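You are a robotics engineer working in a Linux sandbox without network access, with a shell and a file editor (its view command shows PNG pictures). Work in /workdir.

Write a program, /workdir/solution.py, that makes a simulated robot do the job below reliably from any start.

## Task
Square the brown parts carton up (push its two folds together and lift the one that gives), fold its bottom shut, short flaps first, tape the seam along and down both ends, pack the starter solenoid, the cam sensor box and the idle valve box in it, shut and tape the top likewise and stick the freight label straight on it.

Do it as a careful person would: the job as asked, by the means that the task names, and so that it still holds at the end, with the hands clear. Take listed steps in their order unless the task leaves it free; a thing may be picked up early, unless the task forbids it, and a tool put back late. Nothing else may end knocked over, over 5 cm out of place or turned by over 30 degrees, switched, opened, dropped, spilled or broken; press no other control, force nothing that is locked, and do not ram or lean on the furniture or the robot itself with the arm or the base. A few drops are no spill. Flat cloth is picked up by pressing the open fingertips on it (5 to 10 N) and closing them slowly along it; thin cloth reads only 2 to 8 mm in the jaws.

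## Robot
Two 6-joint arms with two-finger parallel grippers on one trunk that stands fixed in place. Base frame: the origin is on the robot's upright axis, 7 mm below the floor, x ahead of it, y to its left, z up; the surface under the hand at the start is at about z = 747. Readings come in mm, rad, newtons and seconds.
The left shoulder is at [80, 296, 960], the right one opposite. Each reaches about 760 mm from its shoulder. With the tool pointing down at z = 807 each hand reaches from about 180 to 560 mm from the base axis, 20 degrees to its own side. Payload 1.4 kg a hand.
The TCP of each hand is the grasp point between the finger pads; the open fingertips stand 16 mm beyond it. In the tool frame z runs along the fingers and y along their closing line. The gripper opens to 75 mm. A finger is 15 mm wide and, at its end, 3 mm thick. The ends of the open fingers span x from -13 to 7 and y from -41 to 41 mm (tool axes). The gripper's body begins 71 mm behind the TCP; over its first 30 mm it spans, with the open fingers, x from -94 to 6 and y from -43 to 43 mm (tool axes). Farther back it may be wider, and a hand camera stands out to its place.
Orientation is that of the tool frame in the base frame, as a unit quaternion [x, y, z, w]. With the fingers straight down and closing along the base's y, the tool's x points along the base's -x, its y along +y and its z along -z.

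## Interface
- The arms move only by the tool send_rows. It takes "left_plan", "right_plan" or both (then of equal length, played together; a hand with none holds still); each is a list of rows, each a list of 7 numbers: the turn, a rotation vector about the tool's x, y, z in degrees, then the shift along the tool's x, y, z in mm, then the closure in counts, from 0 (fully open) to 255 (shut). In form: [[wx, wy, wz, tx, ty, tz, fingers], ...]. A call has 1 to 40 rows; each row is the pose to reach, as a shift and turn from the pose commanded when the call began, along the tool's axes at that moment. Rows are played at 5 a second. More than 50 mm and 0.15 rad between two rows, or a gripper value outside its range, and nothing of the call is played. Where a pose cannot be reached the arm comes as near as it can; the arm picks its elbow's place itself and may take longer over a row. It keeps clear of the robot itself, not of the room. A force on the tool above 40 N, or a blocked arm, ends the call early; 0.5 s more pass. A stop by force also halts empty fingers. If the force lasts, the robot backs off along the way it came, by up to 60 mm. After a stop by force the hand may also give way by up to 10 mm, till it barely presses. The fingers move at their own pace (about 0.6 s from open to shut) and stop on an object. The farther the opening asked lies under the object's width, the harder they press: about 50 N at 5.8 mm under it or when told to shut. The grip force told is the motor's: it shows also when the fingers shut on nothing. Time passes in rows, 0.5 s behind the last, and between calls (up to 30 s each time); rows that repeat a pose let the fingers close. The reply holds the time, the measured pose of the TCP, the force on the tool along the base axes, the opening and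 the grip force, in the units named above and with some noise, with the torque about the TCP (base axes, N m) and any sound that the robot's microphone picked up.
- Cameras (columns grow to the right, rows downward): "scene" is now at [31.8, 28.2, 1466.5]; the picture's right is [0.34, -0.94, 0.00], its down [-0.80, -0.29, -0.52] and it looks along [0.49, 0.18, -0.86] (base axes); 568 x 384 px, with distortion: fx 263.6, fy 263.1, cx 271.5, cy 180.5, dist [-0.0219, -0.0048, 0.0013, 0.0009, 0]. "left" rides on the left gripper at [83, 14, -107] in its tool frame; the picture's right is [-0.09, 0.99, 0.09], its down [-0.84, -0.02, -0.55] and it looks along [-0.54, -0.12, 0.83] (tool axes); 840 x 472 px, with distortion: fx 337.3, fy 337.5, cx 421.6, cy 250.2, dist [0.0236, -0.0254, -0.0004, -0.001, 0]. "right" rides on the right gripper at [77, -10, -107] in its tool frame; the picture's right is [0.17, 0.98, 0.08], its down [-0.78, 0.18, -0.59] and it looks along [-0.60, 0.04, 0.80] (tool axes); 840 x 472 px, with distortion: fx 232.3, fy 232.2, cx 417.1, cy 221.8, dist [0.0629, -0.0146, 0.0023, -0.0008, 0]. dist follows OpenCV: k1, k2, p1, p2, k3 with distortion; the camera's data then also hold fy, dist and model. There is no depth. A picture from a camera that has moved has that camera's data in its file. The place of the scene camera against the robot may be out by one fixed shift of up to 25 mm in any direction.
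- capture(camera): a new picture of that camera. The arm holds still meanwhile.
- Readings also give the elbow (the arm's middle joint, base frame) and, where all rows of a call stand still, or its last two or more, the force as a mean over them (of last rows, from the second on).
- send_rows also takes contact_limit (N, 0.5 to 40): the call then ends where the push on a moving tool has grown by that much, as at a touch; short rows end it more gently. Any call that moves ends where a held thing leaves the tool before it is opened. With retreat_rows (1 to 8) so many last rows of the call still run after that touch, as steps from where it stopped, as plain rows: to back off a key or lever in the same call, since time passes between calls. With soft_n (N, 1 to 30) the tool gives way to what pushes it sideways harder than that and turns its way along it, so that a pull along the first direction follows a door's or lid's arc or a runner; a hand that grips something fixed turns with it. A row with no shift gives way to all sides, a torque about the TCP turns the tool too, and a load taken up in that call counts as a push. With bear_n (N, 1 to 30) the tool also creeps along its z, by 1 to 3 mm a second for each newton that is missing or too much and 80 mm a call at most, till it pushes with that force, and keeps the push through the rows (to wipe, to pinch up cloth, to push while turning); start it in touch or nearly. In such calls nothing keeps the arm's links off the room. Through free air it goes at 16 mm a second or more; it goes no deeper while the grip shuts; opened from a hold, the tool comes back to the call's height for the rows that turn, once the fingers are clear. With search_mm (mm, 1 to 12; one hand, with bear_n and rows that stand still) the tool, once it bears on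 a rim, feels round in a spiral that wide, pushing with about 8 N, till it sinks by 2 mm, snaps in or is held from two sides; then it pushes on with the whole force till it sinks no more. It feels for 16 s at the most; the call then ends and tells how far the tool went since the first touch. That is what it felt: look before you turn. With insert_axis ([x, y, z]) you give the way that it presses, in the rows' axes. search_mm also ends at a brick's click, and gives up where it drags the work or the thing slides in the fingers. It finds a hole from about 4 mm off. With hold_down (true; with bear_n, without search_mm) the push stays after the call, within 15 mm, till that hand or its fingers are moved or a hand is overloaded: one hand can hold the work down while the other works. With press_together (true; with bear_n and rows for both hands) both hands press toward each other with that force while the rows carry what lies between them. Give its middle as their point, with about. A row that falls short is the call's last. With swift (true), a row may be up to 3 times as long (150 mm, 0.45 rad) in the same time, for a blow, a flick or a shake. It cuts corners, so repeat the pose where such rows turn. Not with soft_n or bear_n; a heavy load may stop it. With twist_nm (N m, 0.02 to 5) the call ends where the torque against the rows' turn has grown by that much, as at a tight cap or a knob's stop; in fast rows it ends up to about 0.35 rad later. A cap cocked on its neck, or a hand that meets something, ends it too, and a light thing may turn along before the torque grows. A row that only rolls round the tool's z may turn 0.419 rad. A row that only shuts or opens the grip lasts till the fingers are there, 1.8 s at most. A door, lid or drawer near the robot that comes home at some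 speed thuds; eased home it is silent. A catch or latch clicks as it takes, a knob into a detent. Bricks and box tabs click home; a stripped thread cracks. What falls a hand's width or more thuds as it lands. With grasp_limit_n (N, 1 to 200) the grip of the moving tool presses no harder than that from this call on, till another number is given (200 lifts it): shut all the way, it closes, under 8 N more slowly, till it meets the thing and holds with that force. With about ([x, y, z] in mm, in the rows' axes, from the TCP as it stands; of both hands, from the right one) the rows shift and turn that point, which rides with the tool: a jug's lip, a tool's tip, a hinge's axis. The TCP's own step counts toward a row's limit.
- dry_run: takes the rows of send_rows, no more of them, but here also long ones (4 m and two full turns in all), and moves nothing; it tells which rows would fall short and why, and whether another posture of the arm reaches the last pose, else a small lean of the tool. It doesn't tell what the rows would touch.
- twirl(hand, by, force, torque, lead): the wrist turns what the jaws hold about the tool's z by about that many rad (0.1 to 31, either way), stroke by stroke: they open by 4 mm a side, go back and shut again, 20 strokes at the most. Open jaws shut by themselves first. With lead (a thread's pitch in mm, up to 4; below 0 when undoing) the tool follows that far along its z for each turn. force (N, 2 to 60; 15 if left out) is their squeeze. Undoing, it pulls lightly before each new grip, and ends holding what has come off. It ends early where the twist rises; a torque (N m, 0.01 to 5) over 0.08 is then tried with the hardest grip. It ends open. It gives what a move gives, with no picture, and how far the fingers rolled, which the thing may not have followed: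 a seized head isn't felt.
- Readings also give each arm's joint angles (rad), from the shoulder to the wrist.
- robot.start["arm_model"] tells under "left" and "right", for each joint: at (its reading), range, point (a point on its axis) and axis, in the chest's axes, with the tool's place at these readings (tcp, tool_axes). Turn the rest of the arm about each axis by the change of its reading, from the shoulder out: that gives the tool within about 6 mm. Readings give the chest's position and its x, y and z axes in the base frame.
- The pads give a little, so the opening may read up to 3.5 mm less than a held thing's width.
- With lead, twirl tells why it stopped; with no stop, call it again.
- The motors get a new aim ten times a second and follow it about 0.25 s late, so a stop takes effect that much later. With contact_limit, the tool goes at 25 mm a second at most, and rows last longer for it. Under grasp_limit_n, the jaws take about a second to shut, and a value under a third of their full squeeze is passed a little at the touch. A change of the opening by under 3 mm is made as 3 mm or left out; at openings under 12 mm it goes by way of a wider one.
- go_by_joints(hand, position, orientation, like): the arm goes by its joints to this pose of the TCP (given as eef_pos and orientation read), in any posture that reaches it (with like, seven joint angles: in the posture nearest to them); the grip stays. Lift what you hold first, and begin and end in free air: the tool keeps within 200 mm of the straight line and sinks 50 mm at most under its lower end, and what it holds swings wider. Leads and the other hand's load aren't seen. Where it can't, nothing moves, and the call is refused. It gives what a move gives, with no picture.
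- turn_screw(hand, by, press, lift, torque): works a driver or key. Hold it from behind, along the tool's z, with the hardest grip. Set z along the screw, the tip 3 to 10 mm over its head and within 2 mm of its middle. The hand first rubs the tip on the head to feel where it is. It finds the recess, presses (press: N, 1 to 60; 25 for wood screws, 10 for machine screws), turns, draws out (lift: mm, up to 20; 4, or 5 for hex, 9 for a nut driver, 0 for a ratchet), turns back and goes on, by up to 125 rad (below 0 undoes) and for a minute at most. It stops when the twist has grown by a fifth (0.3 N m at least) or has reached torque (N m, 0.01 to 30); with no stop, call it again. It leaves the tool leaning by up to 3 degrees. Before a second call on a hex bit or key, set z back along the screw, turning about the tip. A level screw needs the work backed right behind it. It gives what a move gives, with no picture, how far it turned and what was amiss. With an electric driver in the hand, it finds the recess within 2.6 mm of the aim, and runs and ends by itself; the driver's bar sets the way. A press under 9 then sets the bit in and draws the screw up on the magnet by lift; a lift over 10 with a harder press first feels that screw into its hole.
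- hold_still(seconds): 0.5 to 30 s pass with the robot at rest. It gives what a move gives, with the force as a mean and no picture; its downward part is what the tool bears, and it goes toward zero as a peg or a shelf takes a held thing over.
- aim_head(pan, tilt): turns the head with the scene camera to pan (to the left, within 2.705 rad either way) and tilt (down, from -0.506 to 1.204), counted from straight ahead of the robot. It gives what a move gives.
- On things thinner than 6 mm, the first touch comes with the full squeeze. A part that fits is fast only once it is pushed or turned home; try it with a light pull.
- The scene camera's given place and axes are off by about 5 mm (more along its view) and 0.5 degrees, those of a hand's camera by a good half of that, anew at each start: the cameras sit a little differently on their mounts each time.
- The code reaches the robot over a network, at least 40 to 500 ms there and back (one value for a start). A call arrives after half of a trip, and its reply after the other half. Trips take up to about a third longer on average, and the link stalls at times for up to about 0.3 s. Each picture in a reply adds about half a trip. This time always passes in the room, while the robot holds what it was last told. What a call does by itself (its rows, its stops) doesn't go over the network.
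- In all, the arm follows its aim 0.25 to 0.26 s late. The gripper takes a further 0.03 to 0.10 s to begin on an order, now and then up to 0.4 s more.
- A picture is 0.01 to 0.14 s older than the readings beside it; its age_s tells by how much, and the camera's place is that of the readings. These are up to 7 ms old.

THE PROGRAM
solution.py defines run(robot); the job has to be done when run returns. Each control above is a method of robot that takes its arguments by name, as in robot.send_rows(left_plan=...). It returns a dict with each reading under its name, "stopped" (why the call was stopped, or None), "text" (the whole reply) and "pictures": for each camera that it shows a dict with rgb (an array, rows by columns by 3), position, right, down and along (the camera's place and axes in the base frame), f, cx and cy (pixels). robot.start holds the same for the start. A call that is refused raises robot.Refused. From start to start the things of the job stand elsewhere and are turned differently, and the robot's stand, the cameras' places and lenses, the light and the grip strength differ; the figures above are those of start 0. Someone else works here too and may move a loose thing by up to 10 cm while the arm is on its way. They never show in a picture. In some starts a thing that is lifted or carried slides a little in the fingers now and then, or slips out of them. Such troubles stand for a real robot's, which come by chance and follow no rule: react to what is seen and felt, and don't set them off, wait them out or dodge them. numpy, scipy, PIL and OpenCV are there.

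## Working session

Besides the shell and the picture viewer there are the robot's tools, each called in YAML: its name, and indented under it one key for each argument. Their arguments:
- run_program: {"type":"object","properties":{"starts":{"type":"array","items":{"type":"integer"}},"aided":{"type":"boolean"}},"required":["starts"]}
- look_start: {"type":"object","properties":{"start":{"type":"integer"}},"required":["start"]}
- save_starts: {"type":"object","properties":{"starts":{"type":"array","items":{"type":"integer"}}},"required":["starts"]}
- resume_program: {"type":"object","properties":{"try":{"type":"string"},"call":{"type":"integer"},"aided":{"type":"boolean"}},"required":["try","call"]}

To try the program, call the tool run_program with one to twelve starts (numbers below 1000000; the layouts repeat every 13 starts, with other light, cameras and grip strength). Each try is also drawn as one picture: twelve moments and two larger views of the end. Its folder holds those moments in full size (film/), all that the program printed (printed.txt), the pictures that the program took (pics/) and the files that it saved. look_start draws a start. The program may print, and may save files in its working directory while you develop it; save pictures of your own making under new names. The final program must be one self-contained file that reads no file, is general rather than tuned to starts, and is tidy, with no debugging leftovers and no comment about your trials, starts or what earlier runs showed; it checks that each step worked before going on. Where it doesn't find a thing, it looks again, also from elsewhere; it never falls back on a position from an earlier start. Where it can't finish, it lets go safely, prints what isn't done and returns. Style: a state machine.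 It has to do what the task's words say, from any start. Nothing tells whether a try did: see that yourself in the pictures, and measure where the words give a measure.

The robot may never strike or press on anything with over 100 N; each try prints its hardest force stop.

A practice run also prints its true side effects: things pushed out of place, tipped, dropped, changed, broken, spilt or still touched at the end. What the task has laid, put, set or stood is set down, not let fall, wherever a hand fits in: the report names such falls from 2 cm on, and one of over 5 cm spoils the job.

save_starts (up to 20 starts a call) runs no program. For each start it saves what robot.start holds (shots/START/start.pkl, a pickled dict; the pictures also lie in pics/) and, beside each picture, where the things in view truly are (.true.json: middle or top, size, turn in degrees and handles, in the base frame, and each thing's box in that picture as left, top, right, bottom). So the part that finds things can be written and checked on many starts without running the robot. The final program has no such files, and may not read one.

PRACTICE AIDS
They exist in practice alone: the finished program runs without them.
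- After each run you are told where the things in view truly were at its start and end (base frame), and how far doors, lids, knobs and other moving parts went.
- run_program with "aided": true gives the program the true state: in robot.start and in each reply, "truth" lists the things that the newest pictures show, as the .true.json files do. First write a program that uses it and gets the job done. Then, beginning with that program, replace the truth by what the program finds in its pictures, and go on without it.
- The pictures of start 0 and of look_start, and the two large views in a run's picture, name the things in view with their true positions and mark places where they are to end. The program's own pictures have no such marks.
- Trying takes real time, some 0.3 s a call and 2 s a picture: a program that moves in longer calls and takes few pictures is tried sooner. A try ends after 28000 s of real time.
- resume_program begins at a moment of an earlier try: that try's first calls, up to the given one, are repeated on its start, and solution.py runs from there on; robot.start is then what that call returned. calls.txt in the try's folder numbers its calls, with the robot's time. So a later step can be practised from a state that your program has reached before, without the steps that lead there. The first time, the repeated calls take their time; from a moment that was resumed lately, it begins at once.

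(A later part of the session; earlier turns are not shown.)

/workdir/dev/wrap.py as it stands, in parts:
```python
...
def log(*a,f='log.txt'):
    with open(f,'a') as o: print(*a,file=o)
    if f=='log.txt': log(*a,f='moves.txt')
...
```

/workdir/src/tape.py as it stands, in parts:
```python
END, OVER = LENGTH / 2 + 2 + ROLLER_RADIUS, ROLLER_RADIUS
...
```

run_program:
  starts: [66,67,70,68,69,74,76,77]
  aided: true

```text
start 66: the program ran to its end; ended at 710 s after 273 calls; force stops 0; side effects: wj label feed is still touched; picture: runs/093_start66/film.png
truly, at the start (base frame, mm): brown parts carton middle [507.0, -181.0, 739.0], turned -121.0 degrees; starter solenoid middle [403.0, 139.0, 761.0], turned -6.0 degrees; brown parts carton inside top [469.0, -158.0, 821.0], turned -121.0 degrees; cam sensor box middle [401.0, 310.0, 757.0], turned 66.0 degrees; idle valve box middle [541.0, 74.0, 762.0], turned 10.0 degrees; freight label middle [493.0, 260.0, 812.0], turned -98.0 degrees; brown parts carton front bottom flap middle [429.0, -134.0, 739.0], turned to 0.0 degrees (shut 90.0, open 0.0); brown parts carton back bottom flap middle [347.0, -272.0, 748.0], turned to 0.0 degrees (shut 90.0, open 0.0); brown parts carton left bottom flap middle [450.0, -106.0, 746.0], turned to 0.0 degrees (shut 90.0, open 0.0); brown parts carton right bottom flap middle [333.0, -304.0, 742.0], turned to -0.0 degrees (shut 90.0, open 0.0); brown parts carton back wall middle [426.0, -318.0, 748.0], turned to 178.0 degrees (shut 90.0, open 0.0); brown parts carton left wall middle [525.0, -151.0, 746.0], turned to 2.0 degrees (shut 90.0, open 0.0); label feeder middle [518.0, 257.0, 775.0], turned -98.0 degrees; brown parts carton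 front top flap middle [586.0, -228.0, 739.0], turned to 0.0 degrees (shut 90.0, open 0.0); brown parts carton left top flap middle [601.0, -195.0, 746.0], turned to 0.0 degrees (shut 90.0, open 0.0); brown parts carton back top flap middle [504.0, -365.0, 748.0], turned to 0.0 degrees (shut 90.0, open 0.0)
truly, at the end (base frame, mm): brown parts carton middle [375.0, -15.0, 790.0], turned -5.0 degrees; starter solenoid middle [494.0, 160.0, 761.0], turned -4.0 degrees; brown parts carton inside top [368.0, -97.0, 745.0], turned -5.0 degrees; cam sensor box middle [401.0, 310.0, 757.0], turned 66.0 degrees; idle valve box middle [541.0, 74.0, 762.0], turned 9.0 degrees; freight label middle [493.0, 260.0, 812.0], turned -98.0 degrees; label feeder middle [518.0, 257.0, 775.0], turned -98.0 degrees; brown parts carton front top flap middle [375.0, -15.0, 881.0], turned to -0.2 degrees (shut 90.0, open 0.0); brown parts carton front bottom flap middle [372.0, -56.0, 739.0], turned to 90.2 degrees (shut 90.0, open 0.0); brown parts carton right wall middle [488.0, -106.0, 790.0], turned to 87.6 degrees (shut 90.0, open 0.0); brown parts carton right bottom flap middle [448.0, -105.0, 743.0], turned to 90.0 degrees (shut 90.0, open 0.0); brown parts carton right top flap middle [488.0, -106.0, 877.0], turned to -0.1 degrees (shut 90.0, open 0.0); red tape gun middle [305.0, -539.0, 766.0], turned 15.0 degrees; brown parts carton left bottom flap middle [296.0, -89.0, 743.0], turned to 90.0 degrees (shut 90.0, open 0.0); brown parts carton back bottom flap middle [372.0, -138.0, 739.0], turned to 90.2 degrees (shut 90.0, open 0.0); brown parts carton left wall middle [255.0, -88.0, 790.0], turned to 87.6 degrees (shut 90.0, open 0.0)
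truly, parts that move: brown parts carton front bottom flap turns from 90 (shut) to 0 (open) degrees: 0 at the start, 0 to 90.3 on the way, 90.2 at the end; brown parts carton back bottom flap turns from 90 (shut) to 0 (open) degrees: 0 at the start, -2.7 to 90.3 on the way, 90.2 at the end; brown parts carton left bottom flap turns from 90 (shut) to 0 (open) degrees: 0 at the start, -5.6 to 156.5 on the way, 90 at the end; brown parts carton right bottom flap turns from 90 (shut) to 0 (open) degrees: -0 at the start, -0 to 153.6 on the way, 90 at the end; brown parts carton back wall turns from 90 (shut) to 0 (open) degrees: 178 at the start, 45 to 178 on the way, 92.4 at the end; brown parts carton left wall turns from 90 (shut) to 0 (open) degrees: 2 at the start, 2 to 135 on the way, 87.6 at the end; brown parts carton front top flap turns from 90 (shut) to 0 (open) degrees: 0 at the start, -0.4 to 3.5 on the way, -0.2 at the end; brown parts carton left top flap turns from 90 (shut) to 0 (open) degrees: 0 at the start, 0 to 0 on the way, -0 at the end
Trouble in packing the parts: a pose is out of the left hand's reach.
Trouble in packing the parts: a pose is out of the left hand's reach.
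Trouble in packing the parts: a pose is out of the left hand's reach.

start 67: the program ran to its end; ended at 875 s after 346 calls; force stops 0; side effects: none; picture: runs/093_start67/film.png
truly, at the start (base frame, mm): brown parts carton middle [365.0, -111.0, 748.0], turned -109.0 degrees; starter solenoid middle [512.0, 120.0, 770.0], turned -110.0 degrees; brown parts carton inside top [323.0, -96.0, 830.0], turned -109.0 degrees; cam sensor box middle [597.0, 25.0, 766.0], turned 97.0 degrees; idle valve box middle [606.0, 248.0, 771.0], turned -39.0 degrees; freight label middle [737.0, -60.0, 822.0], turned -138.0 degrees; brown parts carton left wall middle [376.0, -78.0, 755.0], turned to 2.0 degrees (shut 90.0, open 0.0); brown parts carton left bottom flap middle [293.0, -49.0, 755.0], turned to 0.0 degrees (shut 90.0, open 0.0); brown parts carton front bottom flap middle [278.0, -81.0, 748.0], turned to 0.0 degrees (shut 90.0, open 0.0); brown parts carton back wall middle [313.0, -262.0, 758.0], turned to 178.0 degrees (shut 90.0, open 0.0); brown parts carton back bottom flap middle [227.0, -233.0, 758.0], turned to 0.0 degrees (shut 90.0, open 0.0); brown parts carton left top flap middle [459.0, -106.0, 755.0], turned to 0.0 degrees (shut 90.0, open 0.0); brown parts carton front top flap middle [451.0, -140.0, 748.0], turned to 0.0 degrees (shut 90.0, open 0.0); brown parts carton right bottom flap middle [219.0, -267.0, 751.0], turned to -0.0 degrees (shut 90.0, open 0.0); brown parts carton back top flap middle [400.0, -292.0, 758.0], turned to 0.0 degrees (shut 90.0, open 0.0); red tape gun middle [241.0, -475.0, 776.0], turned 2.0 degrees
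truly, at the end (base frame, mm): brown parts carton middle [433.0, -14.0, 799.0], turned -16.0 degrees; starter solenoid middle [446.0, -139.0, 775.0], turned 165.0 degrees; brown parts carton inside top [410.0, -93.0, 754.0], turned -16.0 degrees; cam sensor box middle [601.0, 28.0, 766.0], turned 99.0 degrees; idle valve box middle [606.0, 248.0, 771.0], turned -39.0 degrees; freight label middle [737.0, -60.0, 822.0], turned -138.0 degrees; red tape gun middle [325.0, -536.0, 776.0], turned 41.0 degrees
truly, parts that move: brown parts carton left wall turns from 90 (shut) to 0 (open) degrees: 2 at the start, 2 to 135 on the way, 87.6 at the end; brown parts carton left bottom flap turns from 90 (shut) to 0 (open) degrees: 0 at the start, -5.6 to 154.9 on the way, 89.9 at the end; brown parts carton front bottom flap turns from 90 (shut) to 0 (open) degrees: 0 at the start, 0 to 90.3 on the way, 90.2 at the end; brown parts carton back wall turns from 90 (shut) to 0 (open) degrees: 178 at the start, 45 to 178 on the way, 92.4 at the end; brown parts carton back bottom flap turns from 90 (shut) to 0 (open) degrees: 0 at the start, -2.4 to 90.3 on the way, 90.1 at the end; brown parts carton left top flap turns from 90 (shut) to 0 (open) degrees: 0 at the start, 0 to 1.3 on the way, 1.2 at the end; brown parts carton front top flap turns from 90 (shut) to 0 (open) degrees: 0 at the start, -0.3 to 3.5 on the way, -0.2 at the end; brown parts carton right bottom flap turns from 90 (shut) to 0 (open) degrees: -0 at the start, -0.5 to 155.3 on the way, 89.9 at the end
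Trouble in packing the parts: the cam sensor box is out of reach.
Trouble in packing the parts: the cam sensor box is nowhere to be seen.
Trouble in packing the parts: the cam sensor box is nowhere to be seen.

start 70: the program ran to its end; ended at 1337 s after 491 calls; force stops 0; side effects: none; picture: runs/093_start70/film.png
truly, at the start (base frame, mm): brown parts carton middle [499.0, -122.0, 735.0], turned -95.0 degrees; starter solenoid middle [384.0, 223.0, 757.0], turned 78.0 degrees; brown parts carton inside top [454.0, -119.0, 816.0], turned -95.0 degrees; cam sensor box middle [529.0, 245.0, 752.0], turned 124.0 degrees; idle valve box middle [516.0, 104.0, 756.0], turned 44.0 degrees; freight label middle [635.0, 148.0, 808.0], turned -95.0 degrees; brown parts carton left bottom flap middle [414.0, -80.0, 741.0], turned to 0.0 degrees (shut 90.0, open 0.0); brown parts carton front bottom flap middle [407.0, -115.0, 735.0], turned to 0.0 degrees (shut 90.0, open 0.0); brown parts carton back bottom flap middle [395.0, -274.0, 744.0], turned to 0.0 degrees (shut 90.0, open 0.0); brown parts carton left wall middle [501.0, -87.0, 741.0], turned to 2.0 degrees (shut 90.0, open 0.0); label feeder middle [661.0, 146.0, 770.0], turned -95.0 degrees; brown parts carton back wall middle [486.0, -281.0, 744.0], turned to 178.0 degrees (shut 90.0, open 0.0); brown parts carton left top flap middle [588.0, -94.0, 741.0], turned to 0.0 degrees (shut 90.0, open 0.0); brown parts carton front top flap middle [590.0, -129.0, 735.0], turned to 0.0 degrees (shut 90.0, open 0.0); brown parts carton back top flap middle [577.0, -289.0, 744.0], turned to 0.0 degrees (shut 90.0, open 0.0)
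truly, at the end (base frame, mm): brown parts carton middle [592.0, -23.0, 785.0], turned -36.0 degrees; idle valve box middle [498.0, -42.0, 763.0], turned -37.0 degrees; freight label middle [531.0, -115.0, 838.0], turned -126.0 degrees; red tape gun middle [481.0, -536.0, 762.0], turned -39.0 degrees
truly, parts that move: brown parts carton left bottom flap turns from 90 (shut) to 0 (open) degrees: 0 at the start, -5.7 to 155.9 on the way, 89.7 at the end; brown parts carton front bottom flap turns from 90 (shut) to 0 (open) degrees: 0 at the start, 0 to 90.3 on the way, 90 at the end; brown parts carton back bottom flap turns from 90 (shut) to 0 (open) degrees: 0 at the start, -2.3 to 90.3 on the way, 90 at the end; brown parts carton left wall turns from 90 (shut) to 0 (open) degrees: 2 at the start, 2 to 135 on the way, 89.2 at the end; brown parts carton back wall turns from 90 (shut) to 0 (open) degrees: 178 at the start, 45 to 178 on the way, 90.8 at the end; brown parts carton left top flap turns from 90 (shut) to 0 (open) degrees: 0 at the start, -3.4 to 112.5 on the way, 89.9 at the end; brown parts carton front top flap turns from 90 (shut) to 0 (open) degrees: 0 at the start, -0.1 to 90.3 on the way, 90.2 at the end; brown parts carton back top flap turns from 90 (shut) to 0 (open) degrees: 0 at the start, -2.1 to 90.3 on the way, 90.2 at the end
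Trouble in packing the parts: the starter solenoid is not in the hand as it should be.
Trouble in packing the parts: the starter solenoid is not in the hand as it should be.

start 68: the program ran to its end; ended at 398 s after 158 calls; force stops 1, the hardest at 59 N; side effects: none; picture: runs/093_start68/film.png
truly, at the start (base frame, mm): brown parts carton middle [473.0, -12.0, 749.0], turned -85.0 degrees; starter solenoid middle [269.0, 169.0, 771.0], turned -92.0 degrees; brown parts carton inside top [429.0, -16.0, 830.0], turned -85.0 degrees; cam sensor box middle [403.0, 209.0, 767.0], turned -46.0 degrees; idle valve box middle [433.0, 325.0, 772.0], turned -55.0 degrees; freight label middle [591.0, 174.0, 822.0], turned -100.0 degrees; brown parts carton left bottom flap middle [383.0, 15.0, 755.0], turned to 0.0 degrees (shut 90.0, open 0.0); brown parts carton front bottom flap middle [382.0, -20.0, 749.0], turned to 0.0 degrees (shut 90.0, open 0.0); brown parts carton back bottom flap middle [397.0, -179.0, 758.0], turned to 0.0 degrees (shut 90.0, open 0.0); brown parts carton left wall middle [470.0, 23.0, 755.0], turned to 2.0 degrees (shut 90.0, open 0.0); brown parts carton back wall middle [488.0, -171.0, 758.0], turned to 178.0 degrees (shut 90.0, open 0.0); label feeder middle [617.0, 170.0, 784.0], turned -100.0 degrees; brown parts carton left top flap middle [557.0, 31.0, 755.0], turned to 0.0 degrees (shut 90.0, open 0.0); brown parts carton front top flap middle [564.0, -3.0, 749.0], turned to 0.0 degrees (shut 90.0, open 0.0); brown parts carton back top flap middle [579.0, -163.0, 758.0], turned to 0.0 degrees (shut 90.0, open 0.0)
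truly, at the end (base frame, mm): brown parts carton middle [607.0, -215.0, 878.0], turned 129.0 degrees; starter solenoid middle [269.0, 169.0, 771.0], turned -92.0 degrees; brown parts carton inside top [544.0, -267.0, 923.0], turned 129.0 degrees; cam sensor box middle [403.0, 209.0, 767.0], turned -46.0 degrees; idle valve box middle [433.0, 325.0, 772.0], turned -55.0 degrees; freight label middle [591.0, 174.0, 822.0], turned -100.0 degrees; red tape gun middle [435.0, -574.0, 776.0], turned 32.0 degrees; brown parts carton back bottom flap middle [473.0, -310.0, 970.0], turned to -1.4 degrees (shut 90.0, open 0.0); brown parts carton back wall middle [473.0, -309.0, 878.0], turned to 94.0 degrees (shut 90.0, open 0.0); label feeder middle [617.0, 170.0, 784.0], turned -100.0 degrees
truly, parts that move: brown parts carton left bottom flap turns from 90 (shut) to 0 (open) degrees: 0 at the start, -5.7 to 45.4 on the way, 20.9 at the end; brown parts carton front bottom flap turns from 90 (shut) to 0 (open) degrees: 0 at the start, -0.1 to 2 on the way, -0.1 at the end; brown parts carton back bottom flap turns from 90 (shut) to 0 (open) degrees: 0 at the start, -5.2 to 0.5 on the way, -1.4 at the end; brown parts carton left wall turns from 90 (shut) to 0 (open) degrees: 2 at the start, 2 to 127.7 on the way, 86 at the end; brown parts carton back wall turns from 90 (shut) to 0 (open) degrees: 178 at the start, 52.3 to 178 on the way, 94 at the end; brown parts carton left top flap turns from 90 (shut) to 0 (open) degrees: 0 at the start, 0 to 0.2 on the way, 0.2 at the end; brown parts carton front top flap turns from 90 (shut) to 0 (open) degrees: 0 at the start, -0.8 to 14.2 on the way, 1.1 at the end; brown parts carton back top flap turns from 90 (shut) to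 0 (open) degrees: 0 at the start, -10.5 to 1.3 on the way, 1.1 at the end
Trouble in squaring the carton up: a move ended early, stopped in row 23 (right hand): the force on the tool passed its limit at 59 N (the readings are from after the stop).
Trouble in folding the short bottom flaps: a short flap has not gone in.
Trouble in folding the short bottom flaps: a short flap has not gone in.
Trouble in folding the short bottom flaps: a short flap is out of reach.

start 69: the program ran to its end; ended at 1198 s after 428 calls; force stops 0; side effects: none; picture: runs/093_start69/film.png
truly, at the start (base frame, mm): brown parts carton middle [457.0, -135.0, 747.0], turned -73.0 degrees; starter solenoid middle [523.0, 266.0, 768.0], turned 67.0 degrees; brown parts carton inside top [414.0, -147.0, 828.0], turned -73.0 degrees; cam sensor box middle [398.0, 67.0, 767.0], turned -36.0 degrees; idle valve box middle [515.0, 100.0, 772.0], turned -178.0 degrees; freight label middle [692.0, 113.0, 820.0], turned -83.0 degrees; brown parts carton left bottom flap middle [363.0, -126.0, 753.0], turned to 0.0 degrees (shut 90.0, open 0.0); brown parts carton front bottom flap middle [369.0, -161.0, 747.0], turned to 0.0 degrees (shut 90.0, open 0.0); brown parts carton left wall middle [447.0, -101.0, 753.0], turned to 2.0 degrees (shut 90.0, open 0.0); brown parts carton back bottom flap middle [415.0, -314.0, 756.0], turned to 0.0 degrees (shut 90.0, open 0.0); brown parts carton left top flap middle [530.0, -76.0, 753.0], turned to 0.0 degrees (shut 90.0, open 0.0); brown parts carton front top flap middle [544.0, -109.0, 747.0], turned to 0.0 degrees (shut 90.0, open 0.0); brown parts carton back wall middle [502.0, -288.0, 756.0], turned to 178.0 degrees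 (shut 90.0, open 0.0); brown parts carton back top flap middle [590.0, -262.0, 756.0], turned to 0.0 degrees (shut 90.0, open 0.0)
truly, at the end (base frame, mm): brown parts carton middle [574.0, -18.0, 797.0], turned -22.0 degrees; starter solenoid middle [567.0, -151.0, 774.0], turned -23.0 degrees; cam sensor box middle [611.0, -95.0, 805.0], turned -21.0 degrees; idle valve box middle [485.0, -72.0, 779.0], turned 157.0 degrees; freight label middle [692.0, 113.0, 820.0], turned -83.0 degrees; brown parts carton left top flap middle [469.0, -65.0, 864.0], turned to 60.5 degrees (shut 90.0, open 0.0); brown parts carton left wall middle [436.0, -52.0, 797.0], turned to 89.1 degrees (shut 90.0, open 0.0); brown parts carton front top flap middle [574.0, -19.0, 889.0], turned to 0.5 degrees (shut 90.0, open 0.0); brown parts carton back top flap middle [516.0, -171.0, 889.0], turned to 0.0 degrees (shut 90.0, open 0.0); brown parts carton front bottom flap middle [559.0, -56.0, 747.0], turned to 90.0 degrees (shut 90.0, open 0.0); brown parts carton back wall middle [516.0, -171.0, 797.0], turned to 90.9 degrees (shut 90.0, open 0.0); brown parts carton right top flap middle [632.0, -130.0, 878.0], turned to 34.9 degrees (shut 90.0, open 0.0); brown parts carton right bottom flap middle [616.0, -123.0, 750.0], turned to 89.7 degrees (shut 90.0, open 0.0); brown parts carton right wall middle [654.0, -138.0, 797.0], turned to 89.1 degrees (shut 90.0, open 0.0); label feeder middle [718.0, 116.0, 782.0], turned -83.0 degrees; leaflet middle [868.0, -213.0, 878.0], turned -96.0 degrees
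truly, parts that move: brown parts carton left bottom flap turns from 90 (shut) to 0 (open) degrees: 0 at the start, -5.7 to 154.5 on the way, 89.7 at the end; brown parts carton front bottom flap turns from 90 (shut) to 0 (open) degrees: 0 at the start, 0 to 90.3 on the way, 90 at the end; brown parts carton left wall turns from 90 (shut) to 0 (open) degrees: 2 at the start, 2 to 135 on the way, 89.1 at the end; brown parts carton back bottom flap turns from 90 (shut) to 0 (open) degrees: 0 at the start, -2.9 to 90.3 on the way, 90 at the end; brown parts carton left top flap turns from 90 (shut) to 0 (open) degrees: 0 at the start, -0.9 to 114.6 on the way, 60.5 at the end; brown parts carton front top flap turns from 90 (shut) to 0 (open) degrees: 0 at the start, -1.2 to 7 on the way, 0.5 at the end; brown parts carton back wall turns from 90 (shut) to 0 (open) degrees: 178 at the start, 45 to 178 on the way, 90.9 at the end; brown parts carton back top flap turns from 90 (shut) to 0 (open) degrees: 0 at the start, -1.1 to 4.7 on the way, 0 at the end
Trouble in folding the long top flaps: a move ended early, stopped in row 5 (right hand): the held thing left the tool.
Trouble in folding the long top flaps: a move ended early, stopped in row 7 (right hand): the held thing left the tool.
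Trouble in folding the long top flaps: a move ended early, stopped in row 6 (right hand): the held thing left the tool.

start 74: the program ran to its end; ended at 1107 s after 415 calls; force stops 0; side effects: none; picture: runs/093_start74/film.png
truly, at the start (base frame, mm): starter solenoid middle [358.0, 230.0, 772.0], turned -124.0 degrees; brown parts carton inside top [336.0, -134.0, 832.0], turned -95.0 degrees; cam sensor box middle [284.0, 118.0, 770.0], turned 133.0 degrees; idle valve box middle [368.0, 32.0, 776.0], turned 108.0 degrees; freight label middle [517.0, 132.0, 824.0], turned -95.0 degrees; brown parts carton back wall middle [367.0, -297.0, 760.0], turned to 178.0 degrees (shut 90.0, open 0.0); brown parts carton front bottom flap middle [289.0, -130.0, 751.0], turned to 0.0 degrees (shut 90.0, open 0.0); brown parts carton back bottom flap middle [276.0, -290.0, 760.0], turned to 0.0 degrees (shut 90.0, open 0.0); brown parts carton left wall middle [383.0, -103.0, 757.0], turned to 2.0 degrees (shut 90.0, open 0.0); brown parts carton left bottom flap middle [296.0, -96.0, 757.0], turned to 0.0 degrees (shut 90.0, open 0.0); brown parts carton front top flap middle [471.0, -145.0, 751.0], turned to 0.0 degrees (shut 90.0, open 0.0); brown parts carton back top flap middle [458.0, -304.0, 760.0], turned to 0.0 degrees (shut 90.0, open 0.0); brown parts carton left top flap middle [470.0, -110.0, 757.0], turned to 0.0 degrees (shut 90.0, open 0.0); label feeder middle [543.0, 130.0, 786.0], turned -95.0 degrees; red tape gun middle [375.0, -544.0, 778.0], turned 1.0 degrees; leaflet middle [750.0, -268.0, 882.0], turned -95.0 degrees
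truly, at the end (base frame, mm): brown parts carton middle [517.0, -62.0, 801.0], turned -37.0 degrees; brown parts carton inside top [469.0, -127.0, 757.0], turned -37.0 degrees; cam sensor box middle [524.0, -134.0, 777.0], turned 144.0 degrees; idle valve box middle [422.0, -90.0, 783.0], turned -36.0 degrees; freight label middle [517.0, 133.0, 824.0], turned -95.0 degrees; label feeder middle [543.0, 131.0, 786.0], turned -95.0 degrees
truly, parts that move: brown parts carton back wall turns from 90 (shut) to 0 (open) degrees: 178 at the start, 45 to 178 on the way, 90.9 at the end; brown parts carton front bottom flap turns from 90 (shut) to 0 (open) degrees: 0 at the start, 0 to 90.3 on the way, 90 at the end; brown parts carton back bottom flap turns from 90 (shut) to 0 (open) degrees: 0 at the start, -2.2 to 90.3 on the way, 90 at the end; brown parts carton left wall turns from 90 (shut) to 0 (open) degrees: 2 at the start, 2 to 135 on the way, 89.1 at the end; brown parts carton left bottom flap turns from 90 (shut) to 0 (open) degrees: 0 at the start, -5.7 to 154.5 on the way, 89.7 at the end; brown parts carton front top flap turns from 90 (shut) to 0 (open) degrees: 0 at the start, -0.8 to 89 on the way, 43.8 at the end; brown parts carton back top flap turns from 90 (shut) to 0 (open) degrees: 0 at the start, -0.9 to 86.5 on the way, 45.4 at the end; brown parts carton left top flap turns from 90 (shut) to 0 (open) degrees: 0 at the start, -0.8 to 115.6 on the way, 87.5 at the end
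Trouble in taping the top: a move ended early, stopped in row 9 (right hand): the held thing left the tool.
Trouble in taping the top: the tape gun is out of reach.
Trouble in taping the top: the tape gun is out of reach.

start 76: the program ran to its end; ended at 1447 s after 536 calls; force stops 0; side effects: none; picture: runs/093_start76/film.png
truly, at the start (base frame, mm): brown parts carton middle [411.0, -131.0, 740.0], turned -90.0 degrees; starter solenoid middle [385.0, 127.0, 763.0], turned -130.0 degrees; brown parts carton inside top [367.0, -130.0, 822.0], turned -90.0 degrees; cam sensor box middle [608.0, 79.0, 757.0], turned 121.0 degrees; idle valve box middle [451.0, 251.0, 762.0], turned -146.0 degrees; freight label middle [647.0, 199.0, 814.0], turned -113.0 degrees; brown parts carton left bottom flap middle [324.0, -95.0, 747.0], turned to 0.0 degrees (shut 90.0, open 0.0); brown parts carton front bottom flap middle [320.0, -130.0, 740.0], turned to 0.0 degrees (shut 90.0, open 0.0); brown parts carton left wall middle [412.0, -96.0, 747.0], turned to 2.0 degrees (shut 90.0, open 0.0); brown parts carton back bottom flap middle [319.0, -290.0, 750.0], turned to 0.0 degrees (shut 90.0, open 0.0); brown parts carton back wall middle [410.0, -291.0, 750.0], turned to 178.0 degrees (shut 90.0, open 0.0); brown parts carton left top flap middle [499.0, -96.0, 747.0], turned to 0.0 degrees (shut 90.0, open 0.0); brown parts carton front top flap middle [503.0, -131.0, 740.0], turned to 0.0 degrees (shut 90.0, open 0.0); brown parts carton back top flap middle [501.0, -291.0, 750.0], turned to 0.0 degrees (shut 90.0, open 0.0)
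truly, at the end (base frame, mm): brown parts carton middle [569.0, -27.0, 791.0], turned -37.0 degrees; brown parts carton inside top [520.0, -92.0, 746.0], turned -37.0 degrees; idle valve box middle [458.0, -62.0, 769.0], turned 138.0 degrees; freight label middle [503.0, -120.0, 843.0], turned -127.0 degrees; red tape gun middle [512.0, -532.0, 767.0], turned 41.0 degrees
truly, parts that move: brown parts carton left bottom flap turns from 90 (shut) to 0 (open) degrees: 0 at the start, -5.5 to 154.7 on the way, 89.7 at the end; brown parts carton front bottom flap turns from 90 (shut) to 0 (open) degrees: 0 at the start, 0 to 90.3 on the way, 90 at the end; brown parts carton left wall turns from 90 (shut) to 0 (open) degrees: 2 at the start, 2 to 135 on the way, 89.2 at the end; brown parts carton back bottom flap turns from 90 (shut) to 0 (open) degrees: 0 at the start, -2.3 to 90.3 on the way, 90 at the end; brown parts carton back wall turns from 90 (shut) to 0 (open) degrees: 178 at the start, 45 to 178 on the way, 90.8 at the end; brown parts carton left top flap turns from 90 (shut) to 0 (open) degrees: 0 at the start, -3.7 to 114.8 on the way, 89.9 at the end; brown parts carton front top flap turns from 90 (shut) to 0 (open) degrees: 0 at the start, -0.2 to 90.3 on the way, 90.2 at the end; brown parts carton back top flap turns from 90 (shut) to 0 (open) degrees: 0 at the start, -1.4 to 90.3 on the way, 90.2 at the end
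Trouble in packing the parts: the starter solenoid is not in the hand as it should be.
Trouble in packing the parts: the starter solenoid is not in the hand as it should be.

start 77: the program ran to its end; ended at 1433 s after 490 calls; force stops 0; side effects: none; picture: runs/093_start77/film.png
truly, at the start (base frame, mm): brown parts carton middle [414.0, -91.0, 748.0], turned -92.0 degrees; starter solenoid middle [389.0, 261.0, 768.0], turned 132.0 degrees; brown parts carton inside top [370.0, -90.0, 829.0], turned -92.0 degrees; cam sensor box middle [354.0, 73.0, 765.0], turned -13.0 degrees; idle valve box middle [506.0, 108.0, 770.0], turned 21.0 degrees; freight label middle [529.0, 262.0, 821.0], turned -101.0 degrees; brown parts carton front bottom flap middle [323.0, -88.0, 748.0], turned to 0.0 degrees (shut 90.0, open 0.0); brown parts carton left bottom flap middle [328.0, -53.0, 754.0], turned to 0.0 degrees (shut 90.0, open 0.0); brown parts carton left wall middle [416.0, -56.0, 754.0], turned to 2.0 degrees (shut 90.0, open 0.0); brown parts carton back bottom flap middle [317.0, -248.0, 757.0], turned to 0.0 degrees (shut 90.0, open 0.0); brown parts carton back wall middle [408.0, -251.0, 757.0], turned to 178.0 degrees (shut 90.0, open 0.0); brown parts carton left top flap middle [503.0, -60.0, 754.0], turned to 0.0 degrees (shut 90.0, open 0.0); brown parts carton front top flap middle [506.0, -95.0, 748.0], turned to 0.0 degrees (shut 90.0, open 0.0); brown parts carton back top flap middle [500.0, -255.0, 757.0], turned to 0.0 degrees (shut 90.0, open 0.0); label feeder middle [554.0, 257.0, 783.0], turned -101.0 degrees
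truly, at the end (base frame, mm): brown parts carton middle [568.0, 166.0, 798.0], turned -27.0 degrees; idle valve box middle [469.0, 136.0, 777.0], turned -26.0 degrees; freight label middle [520.0, 61.0, 851.0], turned -117.0 degrees; label feeder middle [554.0, 258.0, 783.0], turned -102.0 degrees; brown parts carton left wall middle [429.0, 144.0, 798.0], turned to 87.6 degrees (shut 90.0, open 0.0); brown parts carton left top flap middle [467.0, 127.0, 845.0], turned to 89.9 degrees (shut 90.0, open 0.0); red tape gun middle [443.0, -501.0, 775.0], turned -38.0 degrees; brown parts carton front top flap middle [549.0, 130.0, 849.0], turned to 90.2 degrees (shut 90.0, open 0.0); brown parts carton back top flap middle [518.0, 53.0, 849.0], turned to 90.2 degrees (shut 90.0, open 0.0); brown parts carton front bottom flap middle [549.0, 130.0, 748.0], turned to 90.0 degrees (shut 90.0, open 0.0)
truly, parts that move: brown parts carton front bottom flap turns from 90 (shut) to 0 (open) degrees: 0 at the start, -0.4 to 90.3 on the way, 90 at the end; brown parts carton left bottom flap turns from 90 (shut) to 0 (open) degrees: 0 at the start, -5.6 to 153.6 on the way, 89.7 at the end; brown parts carton left wall turns from 90 (shut) to 0 (open) degrees: 2 at the start, 2 to 135 on the way, 87.6 at the end; brown parts carton back bottom flap turns from 90 (shut) to 0 (open) degrees: 0 at the start, -4.5 to 90.3 on the way, 90 at the end; brown parts carton back wall turns from 90 (shut) to 0 (open) degrees: 178 at the start, 45 to 178 on the way, 92.4 at the end; brown parts carton left top flap turns from 90 (shut) to 0 (open) degrees: 0 at the start, -1.3 to 112.6 on the way, 89.9 at the end; brown parts carton front top flap turns from 90 (shut) to 0 (open) degrees: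 0 at the start, -1.4 to 90.3 on the way, 90.2 at the end; brown parts carton back top flap turns from 90 (shut) to 0 (open) degrees: 0 at the start, -2.6 to 90.3 on the way, 90.2 at the end
```

```bash
cd /workdir; cat > dev/sum.sh <<'E'
for d in runs/$1_start*; do echo "-- ${d##*start}"; grep -E '^!!|^NOTE|^END|CRASH' $d/log.txt | grep -v 'left the tool @ check_arrival<tuck' | sed 's/a move ended early, //; s/check_arrival<//' | cut -c1-190 | head -${2:-8}; done
E
bash dev/sum.sh 093
```

```text
-- 66
!! 255 a pose is out of the left hand's reach @ descend<fetch<restage<pack
!! 264 a pose is out of the left hand's reach @ descend<fetch<restage<pack
!! 273 a pose is out of the left hand's reach @ descend<fetch<restage<pack
END 273 pack 710 s cpu 62
-- 67
!! 282 the cam sensor box is out of reach @ restage<pack<step<run
!! 314 the cam sensor box is nowhere to be seen @ find<pack<step<run
!! 346 the cam sensor box is nowhere to be seen @ find<pack<step<run
END 346 pack 875 s cpu 70
-- 68
!! 71 stopped in row 23 (right hand): the force on the tool passed its limit at 59 N (the readin @ square_up<square<step
!! 125 a short flap has not gone in @ tuck<fold_bottom_short<step<run
!! 136 a short flap has not gone in @ tuck<fold_bottom_short<step<run
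!! 158 a short flap is out of reach @ handiest<tuck<fold_bottom_short<step
END 158 fold_bottom_short 397 s cpu 28
-- 69
!! 382 stopped in row 5 (right hand): the held thing left the tool @ bend<fold_long<fold_top_long
!! 405 stopped in row 7 (right hand): the held thing left the tool @ bend<fold_long<fold_top_long
!! 428 stopped in row 6 (right hand): the held thing left the tool @ bend<fold_long<fold_top_long
END 428 fold_top_long 1198 s cpu 167
-- 70
!! 256 the starter solenoid is not in the hand as it should be @ check_held<fetch<put_in<pack
!! 267 stopped in row 6 (left hand): the held thing left the tool @ fetch<put_in<pack
!! 268 the starter solenoid is not in the hand as it should be @ check_held<fetch<put_in<pack
END 491 done 1336 s cpu 336
-- 74
!! 404 stopped in row 9 (right hand): the held thing left the tool @ travel<reach_for_carton<shut_flaps
!! 412 the tape gun is out of reach @ move_gun<tape<tape_top<step
!! 415 the tape gun is out of reach @ move_gun<tape<tape_top<step
END 415 tape_top 1106 s cpu 262
-- 76
!! 257 stopped in row 6 (left hand): the held thing left the tool @ fetch<put_in<pack
!! 258 the starter solenoid is not in the hand as it should be @ check_held<fetch<put_in<pack
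!! 271 stopped in row 5 (left hand): the held thing left the tool @ fetch<put_in<pack
!! 272 the starter solenoid is not in the hand as it should be @ check_held<fetch<put_in<pack
END 536 done 1447 s cpu 198
-- 77
END 490 done 1432 s cpu 214
```

```bash
cd /workdir; wc -l src/*; bash dev/sum.sh 093
```

```text
    99 src/calib.py
   346 src/find.py
   345 src/fold.py
   304 src/job.py
    69 src/label.py
   145 src/lib0.py
   110 src/model.py
   144 src/pack.py
   161 src/plan.py
   222 src/rig.py
   183 src/see.py
   286 src/tape.py
    81 src/top.py
    73 src/turn.py
    53 src/vis0.py
  2621 total
-- 66
!! 255 a pose is out of the left hand's reach @ descend<fetch<restage<pack
!! 264 a pose is out of the left hand's reach @ descend<fetch<restage<pack
!! 273 a pose is out of the left hand's reach @ descend<fetch<restage<pack
END 273 pack 710 s cpu 62
-- 67
!! 282 the cam sensor box is out of reach @ restage<pack<step<run
!! 314 the cam sensor box is nowhere to be seen @ find<pack<step<run
!! 346 the cam sensor box is nowhere to be seen @ find<pack<step<run
END 346 pack 875 s cpu 70
-- 68
!! 71 stopped in row 23 (right hand): the force on the tool passed its limit at 59 N (the readin @ square_up<square<step
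!! 125 a short flap has not gone in @ tuck<fold_bottom_short<step<run
!! 136 a short flap has not gone in @ tuck<fold_bottom_short<step<run
!! 158 a short flap is out of reach @ handiest<tuck<fold_bottom_short<step
END 158 fold_bottom_short 397 s cpu 28
-- 69
!! 382 stopped in row 5 (right hand): the held thing left the tool @ bend<fold_long<fold_top_long
!! 405 stopped in row 7 (right hand): the held thing left the tool @ bend<fold_long<fold_top_long
!! 428 stopped in row 6 (right hand): the held thing left the tool @ bend<fold_long<fold_top_long
END 428 fold_top_long 1198 s cpu 167
-- 70
!! 256 the starter solenoid is not in the hand as it should be @ check_held<fetch<put_in<pack
!! 267 stopped in row 6 (left hand): the held thing left the tool @ fetch<put_in<pack
!! 268 the starter solenoid is not in the hand as it should be @ check_held<fetch<put_in<pack
END 491 done 1336 s cpu 336
-- 74
!! 404 stopped in row 9 (right hand): the held thing left the tool @ travel<reach_for_carton<shut_flaps
!! 412 the tape gun is out of reach @ move_gun<tape<tape_top<step
!! 415 the tape gun is out of reach @ move_gun<tape<tape_top<step
END 415 tape_top 1106 s cpu 262
-- 76
!! 257 stopped in row 6 (left hand): the held thing left the tool @ fetch<put_in<pack
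!! 258 the starter solenoid is not in the hand as it should be @ check_held<fetch<put_in<pack
!! 271 stopped in row 5 (left hand): the held thing left the tool @ fetch<put_in<pack
!! 272 the starter solenoid is not in the hand as it should be @ check_held<fetch<put_in<pack
END 536 done 1447 s cpu 198
-- 77
END 490 done 1432 s cpu 214
```

```bash
cd /workdir; cat src/pack.py
```

```text
def pick_room(rig, part, P, G):
    """The room that each grasp leaves at the part's place P, and which way round the part is best taken for it."""
    rooms = [leeway(rig, "left", np.stack([T @ G, pose(85 * UP) @ T @ G], 1), (part.name, "arm", "bench"), part.gape)
             for T in (P, P @ turn(UP, 180))]
    over_bench = box_gap(moved(P @ G, hand_balls(part.gape)), rig.room["bench"])
    return np.minimum(np.max(rooms, 0), 4 * over_bench + 4), P @ turn(UP, 180 * np.argmax(rooms, 0))


def floor_of(rig, carton):
    """Axes on the floor of the upright carton, x along it toward the robot."""
    return pose([*carton.K[:2, 3], rig.table + 2 * CARD], rot(UP, heading(-np.sign(carton.K[0, 0]) * carton.K[:3, 0])))


def packing_rooms(rig, carton, parts):
    yield 50 * rig.margin("left", floor_of(rig, carton) @ pose([-36, -32, 40], rot(Y, 25) @ frame(-UP, -Y))) - 3
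    yield on_bench(rig, *carton.K[:2, 3]) - 50
    yield footing(rig, carton.boxes()) + 5
    for part in parts:
        yield box_gap(np.r_[part.P[:3, 3], 0][None], [(carton.K, (LENGTH, WIDTH, 400))]) / 8


def way_in(rig, carton, part, packed, takes):
    """A grasp that `takes` allows, the tool's poses from the part's seat up out of the carton, and their least room.

    The first two parts lie side by side at the far end, the last one before them. A beam search finds the way."""
    floor, half, chance = floor_of(rig, carton), part.size / 2, np.random.default_rng(0)
    boxes = carton_boxes(carton.K, (None,) * 4, carton.top) + [box for other in packed for box in other.boxes(floor @ other.P)]
    arm, hand, load = rig.arms["left"], hand_balls(part.size[1] + 8), part.balls() - [0, 0, 0, 3]

    def room(P, G):
        q, margin = arm.joints(P @ G)
        gap = box_gap(np.concatenate([arm_balls(arm, q, hand), moved(P, load)], 1), boxes)
        return 6 + np.minimum(np.minimum(3 * gap, 200 * margin - 12), 45)

    low, high = (((-60, 34, 0, -26, 0), (-42, 48, 12, 0, 18)),
                 ((-60, -44, 0, -26, -18), (-42, -24, 26, 4, 4)),
                 ((94 - half[0], -20, -6, 6, -4), (110 - half[0], 20, 14, 32, 16)))[len(packed)]
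    u, v, along, tilt, lean = chance.uniform(low, high, (3000, 5)).T
    G = part.grasp(along, -tilt)
    P = floor @ pose(np.column_stack([u, v, half[2] * cosd(lean) + half[1] * np.abs(sind(lean))]),
                     rot(UP, chance.uniform(-5, 5, len(u))) @ rot(X, lean))
    least = room(P, G)
    keep = np.argsort(-least)[:200]
    ways, G, least = P[keep, None], G[keep], np.minimum(least[keep], takes(G[keep]))
    cost = np.exp(-least / 6)
    for _ in range(14):
        keep = np.repeat(np.argsort(cost)[:25], 40)
        last, step = ways[keep, -1], chance.uniform(-1, 1, (len(keep), 5))
        P = pose(last[:, :3, 3] + step[:, :3] * [7, 5, 0] + 13.5 * UP,
                 rot(X, 4 * step[:, 2]) @ rot(Y, 5 * step[:, 3]) @ rot(UP, 2 * step[:, 4]) @ last[:, :3, :3])
        now, ahead = room(P, G[keep]), room(pose(25 * UP) @ P, G[keep])
        ways, G, least = np.concatenate([ways[keep], P[:, None]], 1), G[keep], np.minimum(least[keep], now)
        cost = cost[keep] + np.exp(-now / 6) + 0.1 * np.exp(-ahead / 12) + 0.003 * (step ** 2).sum(1)
    best = np.argmin(cost)
    return G[best], ways[best] @ G[best], least[best]


def check_held(rig, part):
    if abs(rig.opening("left") + 2 - part.size[1]) > 8:
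        raise Failed(f"the {part.name} is not in the hand as it should be")


def fetch(rig, part, G, held):
    """Takes a last look at a part, grips it with the tool at G and lifts it; it then sits in the hand as `held`."""
    P = pick_room(rig, part, part.P, G[None])[1][0]
    travel(rig, "left", pose(85 * UP) @ P @ G, closure(part.gape), rest=3)
    part.confirm(rig, "left")
    way_round = turn(UP, 180 * (part.P[:3, 0] @ P[:3, 0] < 0))
    if apart(part.P @ way_round, P) > 130:
        raise Failed(f"the {part.name} lies otherwise than it seemed to")
    P, part.seen_close = part.P @ way_round, False
    descend(rig, "left", P @ G)
    rig.grip(rows=7, options={"grasp_limit_n": part.squeeze}, left=SHUT)
    check_held(rig, part)
    part.hold(rig, "left", way_round @ held)
    try:
        rig.move(speed=60, left=pose(50 * UP) @ P @ G)
    except Slipped:
        rig.grip(rows=7, left=SHUT)
        check_held(rig, part)
        rig.move(speed=60, left=pose(50 * UP) @ P @ G)
        rig.anchor("left")
    check_held(rig, part)


def let_go(rig, hand, gap):
    """Lets what the hand holds bear on what is under it, and opens by that much."""
    rig.arms[hand].take()
    rig.move(speed=60, rest=2, **{hand: pushing(rig.aim(hand), -0.5 * UP)})
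    rig.grip(rows=3, options={"grasp_limit_n": 200}, **{hand: closure(rig.opening(hand) + gap)})


def restage(rig, part, wanted):
    """Sets a part down anew, where the grasp `wanted` can take it."""
    along, tilt, lean, deeper = np.reshape(np.meshgrid(vec(-24, 0, 24) / part.weight, range(-50, 51, 10), range(-16, 17, 8), (0, 0.6)),
                                           (4, -1))
    G, held = part.grasp(along, tilt, lean, deeper), part.grasp(along, tilt, 0, deeper)
    sure = 24 - np.abs(lean) - 0.1 * np.abs(tilt) - 0.2 * np.abs(along) + 8 * deeper
    taken = np.minimum(pick_room(rig, part, part.P, G)[0] + 0.2 * sure - 3, sure)
    keep = np.argsort(-taken)[:50]
    G, held, taken = G[keep], held[keep], taken[keep]

    def at(x, y, yaw):
        return pose([x, y, part.P[2, 3]], rot(UP, yaw))

    def rooms(place):
        yield footing(rig, part.boxes(at(*place)), (part.name,)) - 20
        yield on_bench(rig, *place[:2]) - 40
        yield pick_room(rig, part, at(*place), wanted[None])[0][0] - 8
        yield np.minimum(taken, pick_room(rig, part, at(*place), held)[0]).max()

    places = places_round(vec(400, 210, heading(part.P[:3, 0])), range(-120, 121, 30), range(-120, 181, 30), range(-90, 90, 30))
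    place, room = roomiest(places, rooms, min(18, taken.max()))
    if room <= 0:
        raise Failed(f"the {part.name} is out of reach")
    laid, P = pick_room(rig, part, at(*place), held)
    k = np.argmax(np.minimum(taken, laid))
    way_round = inv(part.P) @ pick_room(rig, part, part.P, G)[1][k]
    fetch(rig, part, G[k], held[k])
    travel(rig, "left", pose(40 * UP) @ P[k] @ held[k], rest=0)
    rig.move(speed=70, left=P[k] @ held[k])
    part.lay(rig, P[k] @ way_round)
    let_go(rig, "left", 30)
    rig.move(left=pose(60 * UP) @ P[k] @ held[k])


def put_in(rig, carton, part, G, way):
    """Takes a part down the way to its seat in the carton; from then on its pose counts from the carton's floor."""
    try:
        fetch(rig, part, G, G)
        travel(rig, "left", way[-1])
        rig.move(speed=70, rest=2, left=list(way[-2::-1]))
        if (rig.tool("left") - way[0])[2, 3] > 24:
            rig.move(speed=90, left=list(way[2:]))
            raise Failed(f"the {part.name} does not go down into the carton")
    except Failed:
        over_carton = (np.abs((inv(carton.K) @ rig.tool("left"))[:2, 3]) < [LENGTH / 2, WIDTH / 2]).all()
        if rig.opening("left") > 15 or not over_carton:
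            raise
    P = rig.tool("left") @ inv(G)
    part.P = inv(floor_of(rig, carton)) @ pose([*P[:2, 3], rig.table + 2 * CARD + part.size[2] / 2], rot(UP, heading(P[:3, 0])))
    del rig.things[part.name]
    let_go(rig, "left", 11)
    rig.move(speed=90, left=[*way[1:][way[1:, 2, 3] > rig.aim("left")[2, 3]], way[-1]])
```

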